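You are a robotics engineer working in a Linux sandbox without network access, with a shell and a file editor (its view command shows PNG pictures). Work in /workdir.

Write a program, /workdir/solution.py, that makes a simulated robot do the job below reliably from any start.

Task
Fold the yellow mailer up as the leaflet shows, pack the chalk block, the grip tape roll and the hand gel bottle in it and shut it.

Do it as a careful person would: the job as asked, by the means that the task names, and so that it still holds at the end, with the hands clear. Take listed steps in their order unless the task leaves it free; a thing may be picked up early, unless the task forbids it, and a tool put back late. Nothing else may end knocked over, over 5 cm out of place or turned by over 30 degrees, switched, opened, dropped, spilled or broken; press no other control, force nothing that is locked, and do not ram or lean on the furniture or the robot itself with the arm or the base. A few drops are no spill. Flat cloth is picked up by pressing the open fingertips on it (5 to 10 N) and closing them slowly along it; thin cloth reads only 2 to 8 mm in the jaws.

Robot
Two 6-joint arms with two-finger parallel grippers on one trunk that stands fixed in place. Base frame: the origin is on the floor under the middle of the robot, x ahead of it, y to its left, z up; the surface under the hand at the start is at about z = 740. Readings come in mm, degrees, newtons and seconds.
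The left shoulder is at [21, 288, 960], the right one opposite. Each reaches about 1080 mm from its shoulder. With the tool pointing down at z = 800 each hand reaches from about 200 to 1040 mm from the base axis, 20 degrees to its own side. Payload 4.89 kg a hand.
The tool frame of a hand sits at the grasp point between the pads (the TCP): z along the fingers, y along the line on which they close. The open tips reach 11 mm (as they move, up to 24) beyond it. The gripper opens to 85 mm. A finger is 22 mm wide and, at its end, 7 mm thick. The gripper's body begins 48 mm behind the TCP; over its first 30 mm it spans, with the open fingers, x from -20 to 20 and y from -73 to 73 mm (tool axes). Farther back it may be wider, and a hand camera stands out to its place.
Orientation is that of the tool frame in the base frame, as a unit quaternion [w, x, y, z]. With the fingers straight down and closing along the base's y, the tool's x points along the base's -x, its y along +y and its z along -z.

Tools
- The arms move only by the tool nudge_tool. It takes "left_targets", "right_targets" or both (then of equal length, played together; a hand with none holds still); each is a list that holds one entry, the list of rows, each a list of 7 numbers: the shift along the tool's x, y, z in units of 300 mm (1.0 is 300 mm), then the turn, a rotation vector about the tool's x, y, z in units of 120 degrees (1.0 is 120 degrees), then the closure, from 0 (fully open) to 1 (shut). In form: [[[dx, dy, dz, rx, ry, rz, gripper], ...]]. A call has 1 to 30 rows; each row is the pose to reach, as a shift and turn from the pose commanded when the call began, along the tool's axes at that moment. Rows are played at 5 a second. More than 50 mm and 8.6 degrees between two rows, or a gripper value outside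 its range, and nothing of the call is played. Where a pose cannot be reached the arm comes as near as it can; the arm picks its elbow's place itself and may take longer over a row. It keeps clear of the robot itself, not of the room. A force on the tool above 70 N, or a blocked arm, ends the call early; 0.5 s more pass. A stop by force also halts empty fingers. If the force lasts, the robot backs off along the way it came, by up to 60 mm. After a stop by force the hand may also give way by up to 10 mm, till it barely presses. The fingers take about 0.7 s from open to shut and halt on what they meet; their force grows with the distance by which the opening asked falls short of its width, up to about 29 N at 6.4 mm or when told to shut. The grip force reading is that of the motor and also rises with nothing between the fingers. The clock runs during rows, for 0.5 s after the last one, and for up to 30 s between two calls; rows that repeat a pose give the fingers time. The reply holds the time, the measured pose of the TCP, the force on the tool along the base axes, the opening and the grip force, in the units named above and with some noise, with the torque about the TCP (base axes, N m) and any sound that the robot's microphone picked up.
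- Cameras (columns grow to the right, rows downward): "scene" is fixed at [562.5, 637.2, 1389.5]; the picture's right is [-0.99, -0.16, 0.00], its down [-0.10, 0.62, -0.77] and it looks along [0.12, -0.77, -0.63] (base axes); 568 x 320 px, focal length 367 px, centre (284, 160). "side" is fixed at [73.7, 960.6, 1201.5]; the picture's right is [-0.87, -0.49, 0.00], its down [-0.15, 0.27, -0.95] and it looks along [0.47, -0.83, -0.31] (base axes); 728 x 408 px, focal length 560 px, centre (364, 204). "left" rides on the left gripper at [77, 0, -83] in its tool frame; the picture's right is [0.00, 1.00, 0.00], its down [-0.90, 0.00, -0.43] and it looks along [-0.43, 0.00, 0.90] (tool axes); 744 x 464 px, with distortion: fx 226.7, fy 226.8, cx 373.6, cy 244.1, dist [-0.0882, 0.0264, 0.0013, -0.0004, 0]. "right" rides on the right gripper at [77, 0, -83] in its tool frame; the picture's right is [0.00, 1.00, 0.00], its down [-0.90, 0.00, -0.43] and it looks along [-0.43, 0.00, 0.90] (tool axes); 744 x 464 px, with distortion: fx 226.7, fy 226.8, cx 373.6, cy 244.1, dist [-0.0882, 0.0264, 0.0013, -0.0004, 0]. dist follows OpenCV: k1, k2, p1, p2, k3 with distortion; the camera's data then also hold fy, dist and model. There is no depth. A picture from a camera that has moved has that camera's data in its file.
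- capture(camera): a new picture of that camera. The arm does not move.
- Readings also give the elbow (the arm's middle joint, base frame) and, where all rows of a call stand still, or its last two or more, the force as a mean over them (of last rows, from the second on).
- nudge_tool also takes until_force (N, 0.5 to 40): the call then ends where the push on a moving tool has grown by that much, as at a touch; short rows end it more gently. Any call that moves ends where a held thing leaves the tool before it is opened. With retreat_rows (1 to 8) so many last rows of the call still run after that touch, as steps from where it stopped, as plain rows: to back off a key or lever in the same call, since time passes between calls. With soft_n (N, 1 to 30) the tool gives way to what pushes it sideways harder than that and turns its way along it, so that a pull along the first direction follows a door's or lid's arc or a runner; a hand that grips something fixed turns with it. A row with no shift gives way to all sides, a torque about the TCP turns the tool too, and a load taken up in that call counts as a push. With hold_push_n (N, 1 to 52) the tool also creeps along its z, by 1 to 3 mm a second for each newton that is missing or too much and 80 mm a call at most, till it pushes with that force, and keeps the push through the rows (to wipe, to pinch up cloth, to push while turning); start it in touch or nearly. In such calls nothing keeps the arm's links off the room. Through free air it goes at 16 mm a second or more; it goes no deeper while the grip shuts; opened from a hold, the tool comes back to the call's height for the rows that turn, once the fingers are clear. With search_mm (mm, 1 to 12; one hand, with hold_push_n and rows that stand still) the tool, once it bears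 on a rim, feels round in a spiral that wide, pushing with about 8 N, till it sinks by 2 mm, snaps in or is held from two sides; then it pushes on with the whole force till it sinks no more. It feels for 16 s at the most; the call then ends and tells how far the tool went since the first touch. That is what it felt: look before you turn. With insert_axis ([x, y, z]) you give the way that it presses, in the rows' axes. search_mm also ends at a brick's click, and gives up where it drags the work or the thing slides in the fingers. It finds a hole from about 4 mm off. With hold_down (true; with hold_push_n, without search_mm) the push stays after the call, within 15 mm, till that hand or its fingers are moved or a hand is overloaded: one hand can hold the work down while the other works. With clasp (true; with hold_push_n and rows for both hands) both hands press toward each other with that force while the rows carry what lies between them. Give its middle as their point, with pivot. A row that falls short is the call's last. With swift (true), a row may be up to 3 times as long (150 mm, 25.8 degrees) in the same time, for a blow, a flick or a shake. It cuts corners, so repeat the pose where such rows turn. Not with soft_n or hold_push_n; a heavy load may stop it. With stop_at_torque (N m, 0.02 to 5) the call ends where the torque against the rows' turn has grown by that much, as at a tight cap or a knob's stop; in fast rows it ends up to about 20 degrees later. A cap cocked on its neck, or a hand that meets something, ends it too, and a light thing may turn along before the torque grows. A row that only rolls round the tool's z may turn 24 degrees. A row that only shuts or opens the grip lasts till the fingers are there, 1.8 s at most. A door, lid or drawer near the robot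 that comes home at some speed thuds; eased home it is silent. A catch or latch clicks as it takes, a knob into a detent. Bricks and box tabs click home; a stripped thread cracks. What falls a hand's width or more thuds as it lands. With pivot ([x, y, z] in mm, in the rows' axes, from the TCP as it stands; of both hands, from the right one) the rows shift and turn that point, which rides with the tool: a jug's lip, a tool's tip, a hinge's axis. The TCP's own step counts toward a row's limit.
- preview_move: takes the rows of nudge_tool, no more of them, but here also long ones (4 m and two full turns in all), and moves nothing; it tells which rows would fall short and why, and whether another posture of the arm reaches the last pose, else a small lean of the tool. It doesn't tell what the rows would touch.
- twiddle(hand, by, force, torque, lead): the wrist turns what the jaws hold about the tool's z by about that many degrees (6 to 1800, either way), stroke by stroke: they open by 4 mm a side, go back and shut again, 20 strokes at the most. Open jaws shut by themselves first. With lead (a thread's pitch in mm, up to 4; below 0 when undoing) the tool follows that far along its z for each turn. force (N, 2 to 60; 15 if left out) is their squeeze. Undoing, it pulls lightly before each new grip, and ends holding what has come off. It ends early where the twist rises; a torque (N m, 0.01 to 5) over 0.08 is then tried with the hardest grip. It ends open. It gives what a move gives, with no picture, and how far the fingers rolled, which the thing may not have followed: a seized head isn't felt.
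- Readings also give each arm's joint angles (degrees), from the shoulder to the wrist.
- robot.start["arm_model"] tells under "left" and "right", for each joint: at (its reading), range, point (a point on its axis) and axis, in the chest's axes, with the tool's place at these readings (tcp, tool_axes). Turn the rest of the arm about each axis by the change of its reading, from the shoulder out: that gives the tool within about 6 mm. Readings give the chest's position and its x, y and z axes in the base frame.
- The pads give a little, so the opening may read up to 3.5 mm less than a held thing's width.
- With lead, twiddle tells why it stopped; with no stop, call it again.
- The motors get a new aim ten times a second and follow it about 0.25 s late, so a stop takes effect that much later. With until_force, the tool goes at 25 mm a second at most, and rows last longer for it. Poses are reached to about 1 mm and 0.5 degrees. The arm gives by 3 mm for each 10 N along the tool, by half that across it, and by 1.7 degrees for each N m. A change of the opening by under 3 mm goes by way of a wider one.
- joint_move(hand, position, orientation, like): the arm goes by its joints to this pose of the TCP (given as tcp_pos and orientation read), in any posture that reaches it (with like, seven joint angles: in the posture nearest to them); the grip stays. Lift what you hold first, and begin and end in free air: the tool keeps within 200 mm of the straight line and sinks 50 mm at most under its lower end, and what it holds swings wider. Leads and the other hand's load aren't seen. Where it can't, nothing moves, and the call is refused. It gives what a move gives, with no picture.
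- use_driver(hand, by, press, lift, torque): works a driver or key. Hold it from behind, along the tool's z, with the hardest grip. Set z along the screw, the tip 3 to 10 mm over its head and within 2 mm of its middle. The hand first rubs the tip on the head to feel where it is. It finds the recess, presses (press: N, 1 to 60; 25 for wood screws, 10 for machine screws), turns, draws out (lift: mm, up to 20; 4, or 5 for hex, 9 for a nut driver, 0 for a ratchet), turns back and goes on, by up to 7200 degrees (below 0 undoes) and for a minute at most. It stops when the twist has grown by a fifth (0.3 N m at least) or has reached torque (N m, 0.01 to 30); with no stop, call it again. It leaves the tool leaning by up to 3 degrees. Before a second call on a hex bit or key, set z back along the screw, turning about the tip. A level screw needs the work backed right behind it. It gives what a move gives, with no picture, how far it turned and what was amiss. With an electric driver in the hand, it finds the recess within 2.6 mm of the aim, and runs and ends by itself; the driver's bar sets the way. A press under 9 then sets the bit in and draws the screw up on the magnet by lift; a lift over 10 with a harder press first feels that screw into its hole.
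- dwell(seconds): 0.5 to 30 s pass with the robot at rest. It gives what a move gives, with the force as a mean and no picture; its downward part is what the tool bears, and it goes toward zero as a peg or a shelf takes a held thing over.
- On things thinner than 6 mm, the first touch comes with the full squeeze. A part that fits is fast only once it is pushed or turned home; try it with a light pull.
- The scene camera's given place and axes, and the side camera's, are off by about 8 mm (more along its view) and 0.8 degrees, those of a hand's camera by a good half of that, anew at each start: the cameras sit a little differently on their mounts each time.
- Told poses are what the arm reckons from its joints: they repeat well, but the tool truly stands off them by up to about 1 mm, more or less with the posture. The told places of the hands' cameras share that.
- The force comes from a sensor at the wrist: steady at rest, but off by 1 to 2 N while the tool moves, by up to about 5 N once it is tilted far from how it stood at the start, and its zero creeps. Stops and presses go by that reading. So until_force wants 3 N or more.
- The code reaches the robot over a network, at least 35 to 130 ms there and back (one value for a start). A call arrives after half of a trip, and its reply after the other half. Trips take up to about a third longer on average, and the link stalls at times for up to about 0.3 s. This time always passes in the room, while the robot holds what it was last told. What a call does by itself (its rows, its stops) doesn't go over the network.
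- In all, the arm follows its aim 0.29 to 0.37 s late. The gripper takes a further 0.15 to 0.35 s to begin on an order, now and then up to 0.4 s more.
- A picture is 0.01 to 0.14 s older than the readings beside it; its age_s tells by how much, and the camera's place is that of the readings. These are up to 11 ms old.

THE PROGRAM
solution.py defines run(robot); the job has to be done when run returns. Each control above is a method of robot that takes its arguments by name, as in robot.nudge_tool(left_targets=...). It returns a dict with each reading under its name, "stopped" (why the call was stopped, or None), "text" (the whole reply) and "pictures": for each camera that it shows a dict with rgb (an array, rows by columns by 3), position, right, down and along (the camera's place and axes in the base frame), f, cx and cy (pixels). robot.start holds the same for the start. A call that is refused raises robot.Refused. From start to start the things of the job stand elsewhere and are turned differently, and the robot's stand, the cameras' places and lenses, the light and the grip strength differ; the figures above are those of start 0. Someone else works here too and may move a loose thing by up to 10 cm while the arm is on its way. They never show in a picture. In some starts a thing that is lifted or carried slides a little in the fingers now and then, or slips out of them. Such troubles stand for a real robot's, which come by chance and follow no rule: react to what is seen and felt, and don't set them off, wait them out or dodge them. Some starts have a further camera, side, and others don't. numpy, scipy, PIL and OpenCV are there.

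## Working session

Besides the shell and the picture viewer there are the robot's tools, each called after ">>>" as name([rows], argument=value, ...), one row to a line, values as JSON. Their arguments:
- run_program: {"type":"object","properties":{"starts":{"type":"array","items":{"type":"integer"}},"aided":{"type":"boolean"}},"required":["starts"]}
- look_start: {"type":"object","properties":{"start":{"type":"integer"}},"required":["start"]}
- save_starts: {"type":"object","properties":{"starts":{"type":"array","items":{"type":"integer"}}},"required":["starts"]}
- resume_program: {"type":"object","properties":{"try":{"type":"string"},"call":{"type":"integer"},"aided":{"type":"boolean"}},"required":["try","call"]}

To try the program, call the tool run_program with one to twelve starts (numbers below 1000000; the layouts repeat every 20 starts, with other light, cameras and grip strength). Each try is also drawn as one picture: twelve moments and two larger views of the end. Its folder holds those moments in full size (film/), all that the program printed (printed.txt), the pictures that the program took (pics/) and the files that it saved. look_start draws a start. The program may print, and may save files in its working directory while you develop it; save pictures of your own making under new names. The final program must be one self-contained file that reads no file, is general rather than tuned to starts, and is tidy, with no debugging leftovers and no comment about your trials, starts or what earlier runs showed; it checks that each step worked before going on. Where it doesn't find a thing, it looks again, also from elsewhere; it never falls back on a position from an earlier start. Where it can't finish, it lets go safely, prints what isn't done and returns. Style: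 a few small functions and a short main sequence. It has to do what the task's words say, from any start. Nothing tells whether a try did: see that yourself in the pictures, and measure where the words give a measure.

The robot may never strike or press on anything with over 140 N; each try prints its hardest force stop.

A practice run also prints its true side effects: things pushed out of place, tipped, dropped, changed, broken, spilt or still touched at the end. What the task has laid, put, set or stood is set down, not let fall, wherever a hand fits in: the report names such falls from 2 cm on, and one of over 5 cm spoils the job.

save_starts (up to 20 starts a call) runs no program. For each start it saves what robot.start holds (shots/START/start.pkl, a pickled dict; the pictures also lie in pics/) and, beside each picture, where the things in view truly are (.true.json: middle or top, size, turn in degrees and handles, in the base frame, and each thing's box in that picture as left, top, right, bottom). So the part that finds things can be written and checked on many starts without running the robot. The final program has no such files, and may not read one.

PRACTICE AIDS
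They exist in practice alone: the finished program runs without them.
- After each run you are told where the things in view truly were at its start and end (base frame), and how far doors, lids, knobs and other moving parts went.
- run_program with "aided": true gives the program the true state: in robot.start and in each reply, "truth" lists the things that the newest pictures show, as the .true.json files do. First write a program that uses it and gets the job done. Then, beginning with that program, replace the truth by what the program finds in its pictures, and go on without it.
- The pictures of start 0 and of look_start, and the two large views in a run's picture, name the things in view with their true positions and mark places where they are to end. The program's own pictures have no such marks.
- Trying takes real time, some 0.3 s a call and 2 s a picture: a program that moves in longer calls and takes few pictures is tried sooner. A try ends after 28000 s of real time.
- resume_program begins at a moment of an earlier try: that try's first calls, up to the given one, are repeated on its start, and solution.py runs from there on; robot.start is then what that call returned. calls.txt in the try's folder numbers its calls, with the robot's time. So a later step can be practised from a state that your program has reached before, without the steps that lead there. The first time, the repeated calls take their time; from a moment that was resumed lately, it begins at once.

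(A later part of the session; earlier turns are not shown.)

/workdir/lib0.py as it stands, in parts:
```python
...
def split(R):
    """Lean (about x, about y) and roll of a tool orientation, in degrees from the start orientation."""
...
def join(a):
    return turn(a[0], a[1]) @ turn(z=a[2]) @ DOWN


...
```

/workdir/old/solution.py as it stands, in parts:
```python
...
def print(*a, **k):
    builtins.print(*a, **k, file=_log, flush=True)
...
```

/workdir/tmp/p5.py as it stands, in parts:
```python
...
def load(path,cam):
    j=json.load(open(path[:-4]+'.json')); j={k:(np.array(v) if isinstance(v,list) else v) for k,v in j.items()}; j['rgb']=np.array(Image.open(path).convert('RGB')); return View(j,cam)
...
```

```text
truly, at the start (base frame, mm): yellow mailer middle [686.0, 163.0, 741.0], turned -105.0 degrees; chalk block middle [589.0, -209.0, 755.0], turned 42.0 degrees; yellow mailer inside top [690.0, 162.0, 743.0], turned -105.0 degrees; grip tape roll middle [752.0, -199.0, 752.0], turned 11.0 degrees; hand gel bottle middle [831.0, -114.0, 751.0], turned -8.0 degrees; vinyl hand weight middle [732.0, -340.0, 761.0], turned 0.0 degrees; vinyl hand weight middle [644.0, -340.0, 764.0], turned 0.0 degrees; vinyl hand weight middle [820.0, -340.0, 764.0], turned 0.0 degrees; yellow mailer left front ear middle [636.0, 302.0, 741.0], turned to -0.0 degrees (shut 90.0, open 0.0); yellow mailer front wall middle [603.0, 186.0, 741.0], turned to 0.0 degrees (shut 90.0, open 0.0); vinyl hand weight middle [556.0, -340.0, 761.0], turned 0.0 degrees; yellow mailer left outer wall middle [720.0, 284.0, 741.0], turned to -0.0 degrees (shut 90.0, open 0.0); yellow mailer left wall top middle [728.0, 314.0, 741.0], turned to 0.0 degrees (shut 90.0, open 0.0); thumb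 nut middle [688.0, -454.0, 749.0], turned -90.0 degrees; yellow mailer left inner wall middle [736.0, 343.0, 741.0], turned to 0.0 degrees (shut 90.0, open 0.0); thumb nut middle [600.0, -454.0, 749.0], turned -90.0 degrees
truly, at the end (base frame, mm): yellow mailer middle [571.0, 42.0, 741.0], turned -91.0 degrees; chalk block middle [581.0, 53.0, 758.0], turned -1.0 degrees; yellow mailer inside top [575.0, 42.0, 743.0], turned -91.0 degrees; grip tape roll middle [569.0, -6.0, 755.0], turned 82.0 degrees; hand gel bottle middle [577.0, 100.0, 754.0], turned 2.0 degrees; yellow mailer right wall top middle [570.0, -53.0, 797.0], turned to 85.6 degrees (shut 90.0, open 0.0); yellow mailer left wall top middle [572.0, 137.0, 797.0], turned to 86.9 degrees (shut 90.0, open 0.0); yellow mailer right front ear middle [535.0, -53.0, 770.0], turned to 89.5 degrees (shut 90.0, open 0.0); yellow mailer left front ear middle [536.0, 137.0, 770.0], turned to 89.5 degrees (shut 90.0, open 0.0); yellow mailer right outer wall middle [570.0, -57.0, 769.0], turned to 89.5 degrees (shut 90.0, open 0.0); yellow mailer left outer wall middle [572.0, 141.0, 769.0], turned to 89.5 degrees (shut 90.0, open 0.0); yellow mailer right lid wing middle [573.0, -45.0, 776.0], turned to 88.8 degrees (shut 90.0, open 0.0); yellow mailer right inner wall middle [570.0, -49.0, 770.0], turned to 93.6 degrees (shut 90.0, open 0.0); yellow mailer left lid wing middle [574.0, 129.0, 776.0], turned to 88.8 degrees (shut 90.0, open 0.0); yellow mailer left inner wall middle [572.0, 133.0, 770.0], turned to 92.4 degrees (shut 90.0, open 0.0); yellow mailer right back ear middle [604.0, -53.0, 769.0], turned to 89.5 degrees (shut 90.0, open 0.0)
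truly, parts that move: yellow mailer left front ear turns from 90 (shut) to 0 (open) degrees: -0 at the start, -27.9 to 144.7 on the way, 89.5 at the end; yellow mailer front wall turns from 90 (shut) to 0 (open) degrees: 0 at the start, 0 to 146.7 on the way, 84.2 at the end; yellow mailer left outer wall turns from 90 (shut) to 0 (open) degrees: -0 at the start, -0 to 90.5 on the way, 89.5 at the end; yellow mailer left wall top turns from 90 (shut) to 0 (open) degrees: 0 at the start, 0 to 98.1 on the way, 86.9 at the end; yellow mailer left inner wall turns from 90 (shut) to 0 (open) degrees: 0 at the start, 0 to 108.7 on the way, 92.4 at the end; yellow mailer right back ear turns from 90 (shut) to 0 (open) degrees: 0 at the start, -25.9 to 143.4 on the way, 89.5 at the end; yellow mailer left back ear turns from 90 (shut) to 0 (open) degrees: 0 at the start, -25.9 to 143.2 on the way, 89.5 at the end; yellow mailer right outer wall turns from 90 (shut) to 0 (open) degrees: -0 at the start, -0.2 to 90.5 on the way, 89.5 at the end
The mailer is folded, packed and shut.

start 240: the program ran to its end; ended at 606 s after 272 calls; force stops 0; side effects: none; picture: runs/066_start240/film.png
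truly, at the start (base frame, mm): yellow mailer middle [641.0, -12.0, 741.0], turned 57.0 degrees; chalk block middle [600.0, -236.0, 755.0], turned -159.0 degrees; yellow mailer inside top [638.0, -10.0, 743.0], turned 57.0 degrees; grip tape roll middle [454.0, -252.0, 752.0], turned 126.0 degrees; hand gel bottle middle [739.0, -265.0, 751.0], turned 152.0 degrees; vinyl hand weight middle [544.0, -490.0, 764.0], turned 0.0 degrees; vinyl hand weight middle [456.0, -490.0, 761.0], turned 0.0 degrees; vinyl hand weight middle [632.0, -490.0, 761.0], turned 0.0 degrees; yellow mailer lid middle [496.0, 81.0, 741.0], turned to -0.0 degrees (shut 90.0, open 0.0); yellow mailer right lid wing middle [553.0, 172.0, 741.0], turned to 0.0 degrees (shut 90.0, open 0.0); yellow mailer back wall middle [568.0, 35.0, 741.0], turned to -0.0 degrees (shut 90.0, open 0.0); thumb nut middle [500.0, -604.0, 749.0], turned -90.0 degrees; yellow mailer left inner wall middle [540.0, -170.0, 741.0], turned to 0.0 degrees (shut 90.0, open 0.0); yellow mailer right back ear middle [634.0, 136.0, 741.0], turned to 0.0 degrees (shut 90.0, open 0.0); vinyl hand weight middle [720.0, -490.0, 764.0], turned 0.0 degrees; thumb nut middle [588.0, -604.0, 749.0], turned -90.0 degrees
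truly, at the end (base frame, mm): yellow mailer middle [568.0, 19.0, 741.0], turned -90.0 degrees; chalk block middle [577.0, 29.0, 758.0], turned 180.0 degrees; yellow mailer inside top [572.0, 19.0, 743.0], turned -90.0 degrees; grip tape roll middle [566.0, -30.0, 755.0], turned -166.0 degrees; hand gel bottle middle [577.0, 77.0, 754.0], turned 180.0 degrees; yellow mailer right wall top middle [568.0, -76.0, 797.0], turned to 87.3 degrees (shut 90.0, open 0.0); yellow mailer left wall top middle [567.0, 114.0, 797.0], turned to 86.8 degrees (shut 90.0, open 0.0); yellow mailer right front ear middle [533.0, -76.0, 770.0], turned to 89.5 degrees (shut 90.0, open 0.0); yellow mailer left front ear middle [532.0, 114.0, 770.0], turned to 89.5 degrees (shut 90.0, open 0.0); yellow mailer right outer wall middle [568.0, -79.0, 769.0], turned to 89.5 degrees (shut 90.0, open 0.0); yellow mailer left outer wall middle [567.0, 118.0, 769.0], turned to 89.5 degrees (shut 90.0, open 0.0); yellow mailer right lid wing middle [569.0, -68.0, 776.0], turned to 88.8 degrees (shut 90.0, open 0.0); yellow mailer right inner wall middle [568.0, -72.0, 770.0], turned to 92.0 degrees (shut 90.0, open 0.0); yellow mailer left lid wing middle [569.0, 107.0, 776.0], turned to 88.8 degrees (shut 90.0, open 0.0); yellow mailer left inner wall middle [567.0, 111.0, 770.0], turned to 92.5 degrees (shut 90.0, open 0.0); yellow mailer right back ear middle [602.0, -76.0, 768.0], turned to 89.5 degrees (shut 90.0, open 0.0)
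truly, parts that move: yellow mailer lid turns from 90 (shut) to 0 (open) degrees: -0 at the start, -4.2 to 91.6 on the way, 91.6 at the end; yellow mailer right lid wing turns from 90 (shut) to 0 (open) degrees: 0 at the start, -12.2 to 152.4 on the way, 88.8 at the end; yellow mailer back wall turns from 90 (shut) to 0 (open) degrees: -0 at the start, -0.6 to 147 on the way, 88.9 at the end; yellow mailer left inner wall turns from 90 (shut) to 0 (open) degrees: 0 at the start, 0 to 109.8 on the way, 92.5 at the end; yellow mailer right back ear turns from 90 (shut) to 0 (open) degrees: 0 at the start, -26.4 to 145.1 on the way, 89.5 at the end; yellow mailer left outer wall turns from 90 (shut) to 0 (open) degrees: -0 at the start, -0 to 90.5 on the way, 89.5 at the end; yellow mailer left wall top turns from 90 (shut) to 0 (open) degrees: 0 at the start, 0 to 97.2 on the way, 86.8 at the end; yellow mailer left front ear turns from 90 (shut) to 0 (open) degrees: -0 at the start, -39.3 to 145.9 on the way, 89.5 at the end
The mailer is folded, packed and shut.

start 242: the program ran to its end; ended at 610 s after 261 calls; force stops 0; side effects: none; picture: runs/066_start242/film.png
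truly, at the start (base frame, mm): yellow mailer middle [547.0, 188.0, 741.0], turned -98.0 degrees; chalk block middle [816.0, -146.0, 755.0], turned 84.0 degrees; yellow mailer inside top [551.0, 188.0, 743.0], turned -98.0 degrees; grip tape roll middle [684.0, -44.0, 752.0], turned -45.0 degrees; hand gel bottle middle [630.0, -189.0, 751.0], turned -89.0 degrees; vinyl hand weight middle [682.0, -340.0, 761.0], turned 0.0 degrees; vinyl hand weight middle [770.0, -340.0, 764.0], turned 0.0 degrees; vinyl hand weight middle [594.0, -340.0, 764.0], turned 0.0 degrees; yellow mailer left back ear middle [649.0, 295.0, 741.0], turned to 0.0 degrees (shut 90.0, open 0.0); thumb nut middle [638.0, -454.0, 749.0], turned -90.0 degrees; yellow mailer left outer wall middle [565.0, 313.0, 741.0], turned to -0.0 degrees (shut 90.0, open 0.0); vinyl hand weight middle [506.0, -340.0, 761.0], turned 0.0 degrees; yellow mailer left wall top middle [570.0, 343.0, 741.0], turned to 0.0 degrees (shut 90.0, open 0.0); yellow mailer back wall middle [633.0, 176.0, 741.0], turned to -0.0 degrees (shut 90.0, open 0.0); yellow mailer left inner wall middle [574.0, 373.0, 741.0], turned to 0.0 degrees (shut 90.0, open 0.0); yellow mailer left lid wing middle [734.0, 269.0, 741.0], turned to 0.0 degrees (shut 90.0, open 0.0)
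truly, at the end (base frame, mm): yellow mailer middle [570.0, 199.0, 741.0], turned -90.0 degrees; chalk block middle [580.0, 209.0, 758.0], turned 0.0 degrees; yellow mailer inside top [574.0, 199.0, 743.0], turned -90.0 degrees; grip tape roll middle [567.0, 150.0, 755.0], turned 14.0 degrees; hand gel bottle middle [581.0, 256.0, 754.0], turned 178.0 degrees; yellow mailer right wall top middle [571.0, 103.0, 797.0], turned to 85.0 degrees (shut 90.0, open 0.0); yellow mailer left wall top middle [569.0, 294.0, 797.0], turned to 85.9 degrees (shut 90.0, open 0.0); yellow mailer right front ear middle [535.0, 103.0, 770.0], turned to 89.5 degrees (shut 90.0, open 0.0); yellow mailer left front ear middle [534.0, 294.0, 770.0], turned to 89.5 degrees (shut 90.0, open 0.0); yellow mailer right outer wall middle [571.0, 100.0, 769.0], turned to 89.5 degrees (shut 90.0, open 0.0); yellow mailer left outer wall middle [569.0, 297.0, 769.0], turned to 89.5 degrees (shut 90.0, open 0.0); yellow mailer right lid wing middle [570.0, 112.0, 776.0], turned to 90.1 degrees (shut 90.0, open 0.0); yellow mailer right inner wall middle [571.0, 107.0, 770.0], turned to 94.2 degrees (shut 90.0, open 0.0); yellow mailer left lid wing middle [569.0, 286.0, 776.0], turned to 89.9 degrees (shut 90.0, open 0.0); yellow mailer left inner wall middle [569.0, 290.0, 770.0], turned to 93.3 degrees (shut 90.0, open 0.0); yellow mailer right back ear middle [603.0, 104.0, 767.0], turned to 89.5 degrees (shut 90.0, open 0.0)
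truly, parts that move: yellow mailer left back ear turns from 90 (shut) to 0 (open) degrees: 0 at the start, -27.8 to 145.7 on the way, 89.5 at the end; yellow mailer left outer wall turns from 90 (shut) to 0 (open) degrees: -0 at the start, -0 to 90.5 on the way, 89.5 at the end; yellow mailer left wall top turns from 90 (shut) to 0 (open) degrees: 0 at the start, 0 to 97.7 on the way, 85.9 at the end; yellow mailer back wall turns from 90 (shut) to 0 (open) degrees: -0 at the start, -0.5 to 147.8 on the way, 90.8 at the end; yellow mailer left inner wall turns from 90 (shut) to 0 (open) degrees: 0 at the start, 0 to 109.4 on the way, 93.3 at the end; yellow mailer left lid wing turns from 90 (shut) to 0 (open) degrees: 0 at the start, 0 to 156.8 on the way, 89.9 at the end; yellow mailer right back ear turns from 90 (shut) to 0 (open) degrees: 0 at the start, -27.8 to 143.3 on the way, 89.5 at the end; yellow mailer right outer wall turns from 90 (shut) to 0 (open) degrees: -0 at the start, -0.2 to 90.5 on the way, 89.5 at the end
The mailer is folded, packed and shut.

start 248: the program ran to its end; ended at 599 s after 263 calls; force stops 0; side effects: none; picture: runs/066_start248/film.png
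truly, at the start (base frame, mm): yellow mailer middle [533.0, 141.0, 741.0], turned -99.0 degrees; chalk block middle [615.0, -193.0, 755.0], turned -151.0 degrees; yellow mailer inside top [537.0, 140.0, 743.0], turned -99.0 degrees; grip tape roll middle [647.0, -72.0, 752.0], turned -41.0 degrees; hand gel bottle middle [784.0, -107.0, 751.0], turned -82.0 degrees; yellow mailer left back ear middle [637.0, 246.0, 741.0], turned to 0.0 degrees (shut 90.0, open 0.0); yellow mailer left lid wing middle [721.0, 219.0, 741.0], turned to 0.0 degrees (shut 90.0, open 0.0); vinyl hand weight middle [682.0, -340.0, 761.0], turned 0.0 degrees; vinyl hand weight middle [594.0, -340.0, 764.0], turned 0.0 degrees; vinyl hand weight middle [770.0, -340.0, 764.0], turned 0.0 degrees; yellow mailer left wall top middle [558.0, 296.0, 741.0], turned to 0.0 degrees (shut 90.0, open 0.0); yellow mailer left outer wall middle [553.0, 265.0, 741.0], turned to -0.0 degrees (shut 90.0, open 0.0); yellow mailer left inner wall middle [563.0, 326.0, 741.0], turned to 0.0 degrees (shut 90.0, open 0.0); vinyl hand weight middle [506.0, -340.0, 761.0], turned 0.0 degrees; yellow mailer lid middle [702.0, 113.0, 741.0], turned to -0.0 degrees (shut 90.0, open 0.0); yellow mailer back wall middle [619.0, 127.0, 741.0], turned to -0.0 degrees (shut 90.0, open 0.0)
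truly, at the end (base frame, mm): yellow mailer middle [569.0, 179.0, 741.0], turned -90.0 degrees; chalk block middle [580.0, 188.0, 758.0], turned 179.0 degrees; yellow mailer inside top [573.0, 179.0, 743.0], turned -90.0 degrees; grip tape roll middle [566.0, 130.0, 755.0], turned 17.0 degrees; hand gel bottle middle [582.0, 236.0, 754.0], turned 176.0 degrees; yellow mailer right wall top middle [569.0, 84.0, 797.0], turned to 87.2 degrees (shut 90.0, open 0.0); yellow mailer left wall top middle [570.0, 274.0, 797.0], turned to 86.6 degrees (shut 90.0, open 0.0); yellow mailer right front ear middle [533.0, 84.0, 770.0], turned to 89.5 degrees (shut 90.0, open 0.0); yellow mailer left front ear middle [535.0, 274.0, 770.0], turned to 89.5 degrees (shut 90.0, open 0.0); yellow mailer right outer wall middle [569.0, 81.0, 769.0], turned to 89.5 degrees (shut 90.0, open 0.0); yellow mailer left outer wall middle [570.0, 278.0, 769.0], turned to 89.5 degrees (shut 90.0, open 0.0); yellow mailer right lid wing middle [569.0, 92.0, 776.0], turned to 88.8 degrees (shut 90.0, open 0.0); yellow mailer left lid wing middle [570.0, 266.0, 776.0], turned to 88.8 degrees (shut 90.0, open 0.0); yellow mailer right inner wall middle [569.0, 88.0, 770.0], turned to 92.0 degrees (shut 90.0, open 0.0); yellow mailer left inner wall middle [570.0, 270.0, 770.0], turned to 92.7 degrees (shut 90.0, open 0.0); yellow mailer right back ear middle [602.0, 84.0, 768.0], turned to 89.5 degrees (shut 90.0, open 0.0)
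truly, parts that move: yellow mailer left back ear turns from 90 (shut) to 0 (open) degrees: 0 at the start, -28.3 to 144.4 on the way, 89.5 at the end; yellow mailer left lid wing turns from 90 (shut) to 0 (open) degrees: 0 at the start, 0 to 152.6 on the way, 88.8 at the end; yellow mailer left wall top turns from 90 (shut) to 0 (open) degrees: 0 at the start, 0 to 97.2 on the way, 86.6 at the end; yellow mailer left outer wall turns from 90 (shut) to 0 (open) degrees: -0 at the start, -0 to 90.5 on the way, 89.5 at the end; yellow mailer left inner wall turns from 90 (shut) to 0 (open) degrees: 0 at the start, 0 to 109.2 on the way, 92.7 at the end; yellow mailer lid turns from 90 (shut) to 0 (open) degrees: -0 at the start, -5.1 to 90.9 on the way, 90.8 at the end; yellow mailer back wall turns from 90 (shut) to 0 (open) degrees: -0 at the start, -0.5 to 148.1 on the way, 89.9 at the end; yellow mailer right back ear turns from 90 (shut) to 0 (open) degrees: 0 at the start, -28.3 to 144 on the way, 89.5 at the end
The mailer is folded, packed and shut.
```

```bash
cd /workdir; cp solution.py good_066.py; cmp solution.py runs/066_start248/solution.py && echo same; rm -f tmp/c/*; for r in runs/066_start*; do cp $(ls $r/pics/*_right.png | tail -1) tmp/c/${r##*start}.png; done; ./sheet 'tmp/c/*.png' 4 330 380 150 700 380; python3 - <<'E'
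import glob,json,os
for r in sorted(glob.glob('runs/066_start*')):
    seq=[os.path.basename(f)[:-4].split('_') for f in sorted(glob.glob(r+'/pics/*.png'))]
    nums={(int(n),c) for n,c in seq}
    out=[]
    for n,c in seq:
        n=int(n)
        if c=='right' and (n-1,'left') not in nums and n>170:
            j=json.load(open(f'{r}/pics/{n:03d}_right.json'))
            out.append(f"{n}:{','.join(str(round(v)) for v in j['position'])}")
    calls=[l.split()[-1] for l in open(r+'/calls.txt')]
    last=len(calls)-1-calls[::-1].index('dwell'); k=last
    while calls[k]!='capture': k-=1
    print(r[-3:],len(out),'lid calls',last-k,' '.join(out[:-2]) if len(out)>8 else '')
E
```

```text
same
223 10 lid calls 22 208:700,-182,903 224:499,141,934 226:530,-150,901 243:499,141,934 245:743,-145,900 247:659,-122,1074 249:800,-67,900 262:499,138,933
224 8 lid calls 23 
225 11 lid calls 22 204:816,44,904 209:819,49,905 212:787,-6,903 228:546,180,933 230:684,-153,904 232:673,-160,898 249:547,180,933 251:695,-149,899 264:548,178,934
226 8 lid calls 23 
227 9 lid calls 23 206:788,-85,903 223:550,162,933 225:610,-66,905 227:561,-18,901 243:549,162,933 245:804,-169,900 258:549,157,934
230 8 lid calls 23 
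232 8 lid calls 23 
237 12 lid calls 23 193:774,-250,904 209:594,21,933 211:656,-348,899 214:690,-288,899 230:595,21,933 232:900,-150,872 243:597,20,934 245:757,-219,1074 247:903,-166,874 260:596,18,933
239 8 lid calls 23 
240 8 lid calls 23 
242 8 lid calls 23 
248 8 lid calls 23 
```

View /workdir/tmp/sheet.png

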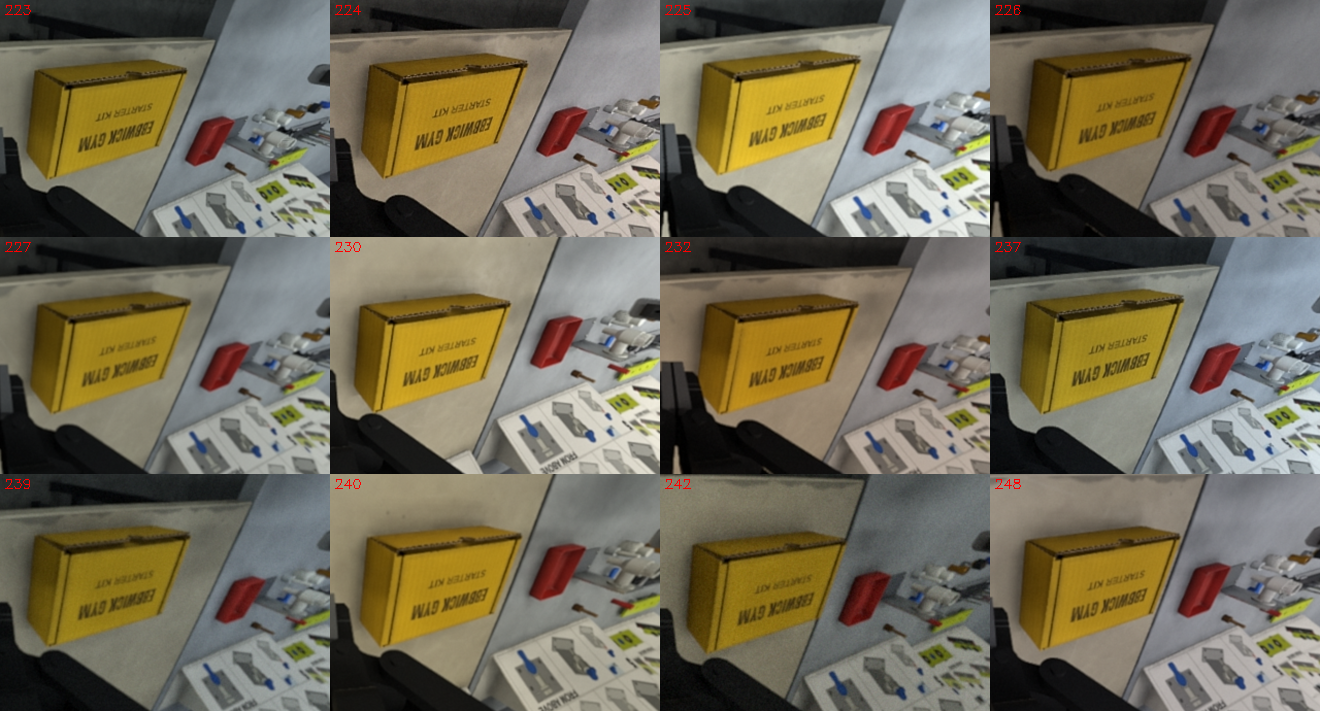

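```bash
cd /workdir; rm -f tmp/c/*; c(){ s=$1; shift; for n in "$@"; do cp runs/066_start$s/pics/${n}_right.png tmp/c/${s}_$n.png; done; }; c 223 245 247 249; c 225 204 209 212; c 227 225 227; c 237 211 232 243 245; ./sheet 'tmp/c/*.png' 4 330 130 60 620 420; ls -d runs/00[1-4]*; for d in runs/00[1-3]*; do wc -l $d/solution.py $d/calls.txt | head -2; done
```

```text
runs/002_start0
runs/003_start16
runs/004_start16
  74 runs/002_start0/solution.py
  31 runs/002_start0/calls.txt
  99 runs/003_start16/solution.py
  48 runs/003_start16/calls.txt
```

View /workdir/tmp/sheet.png

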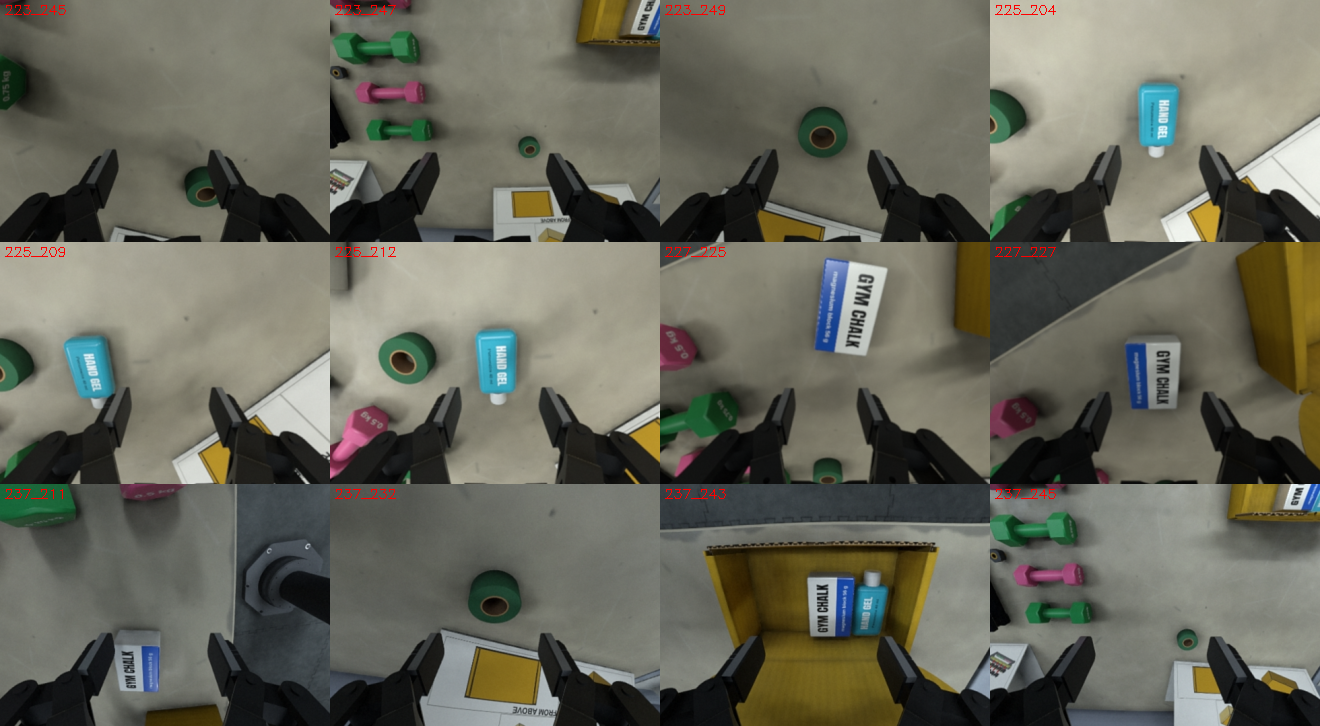

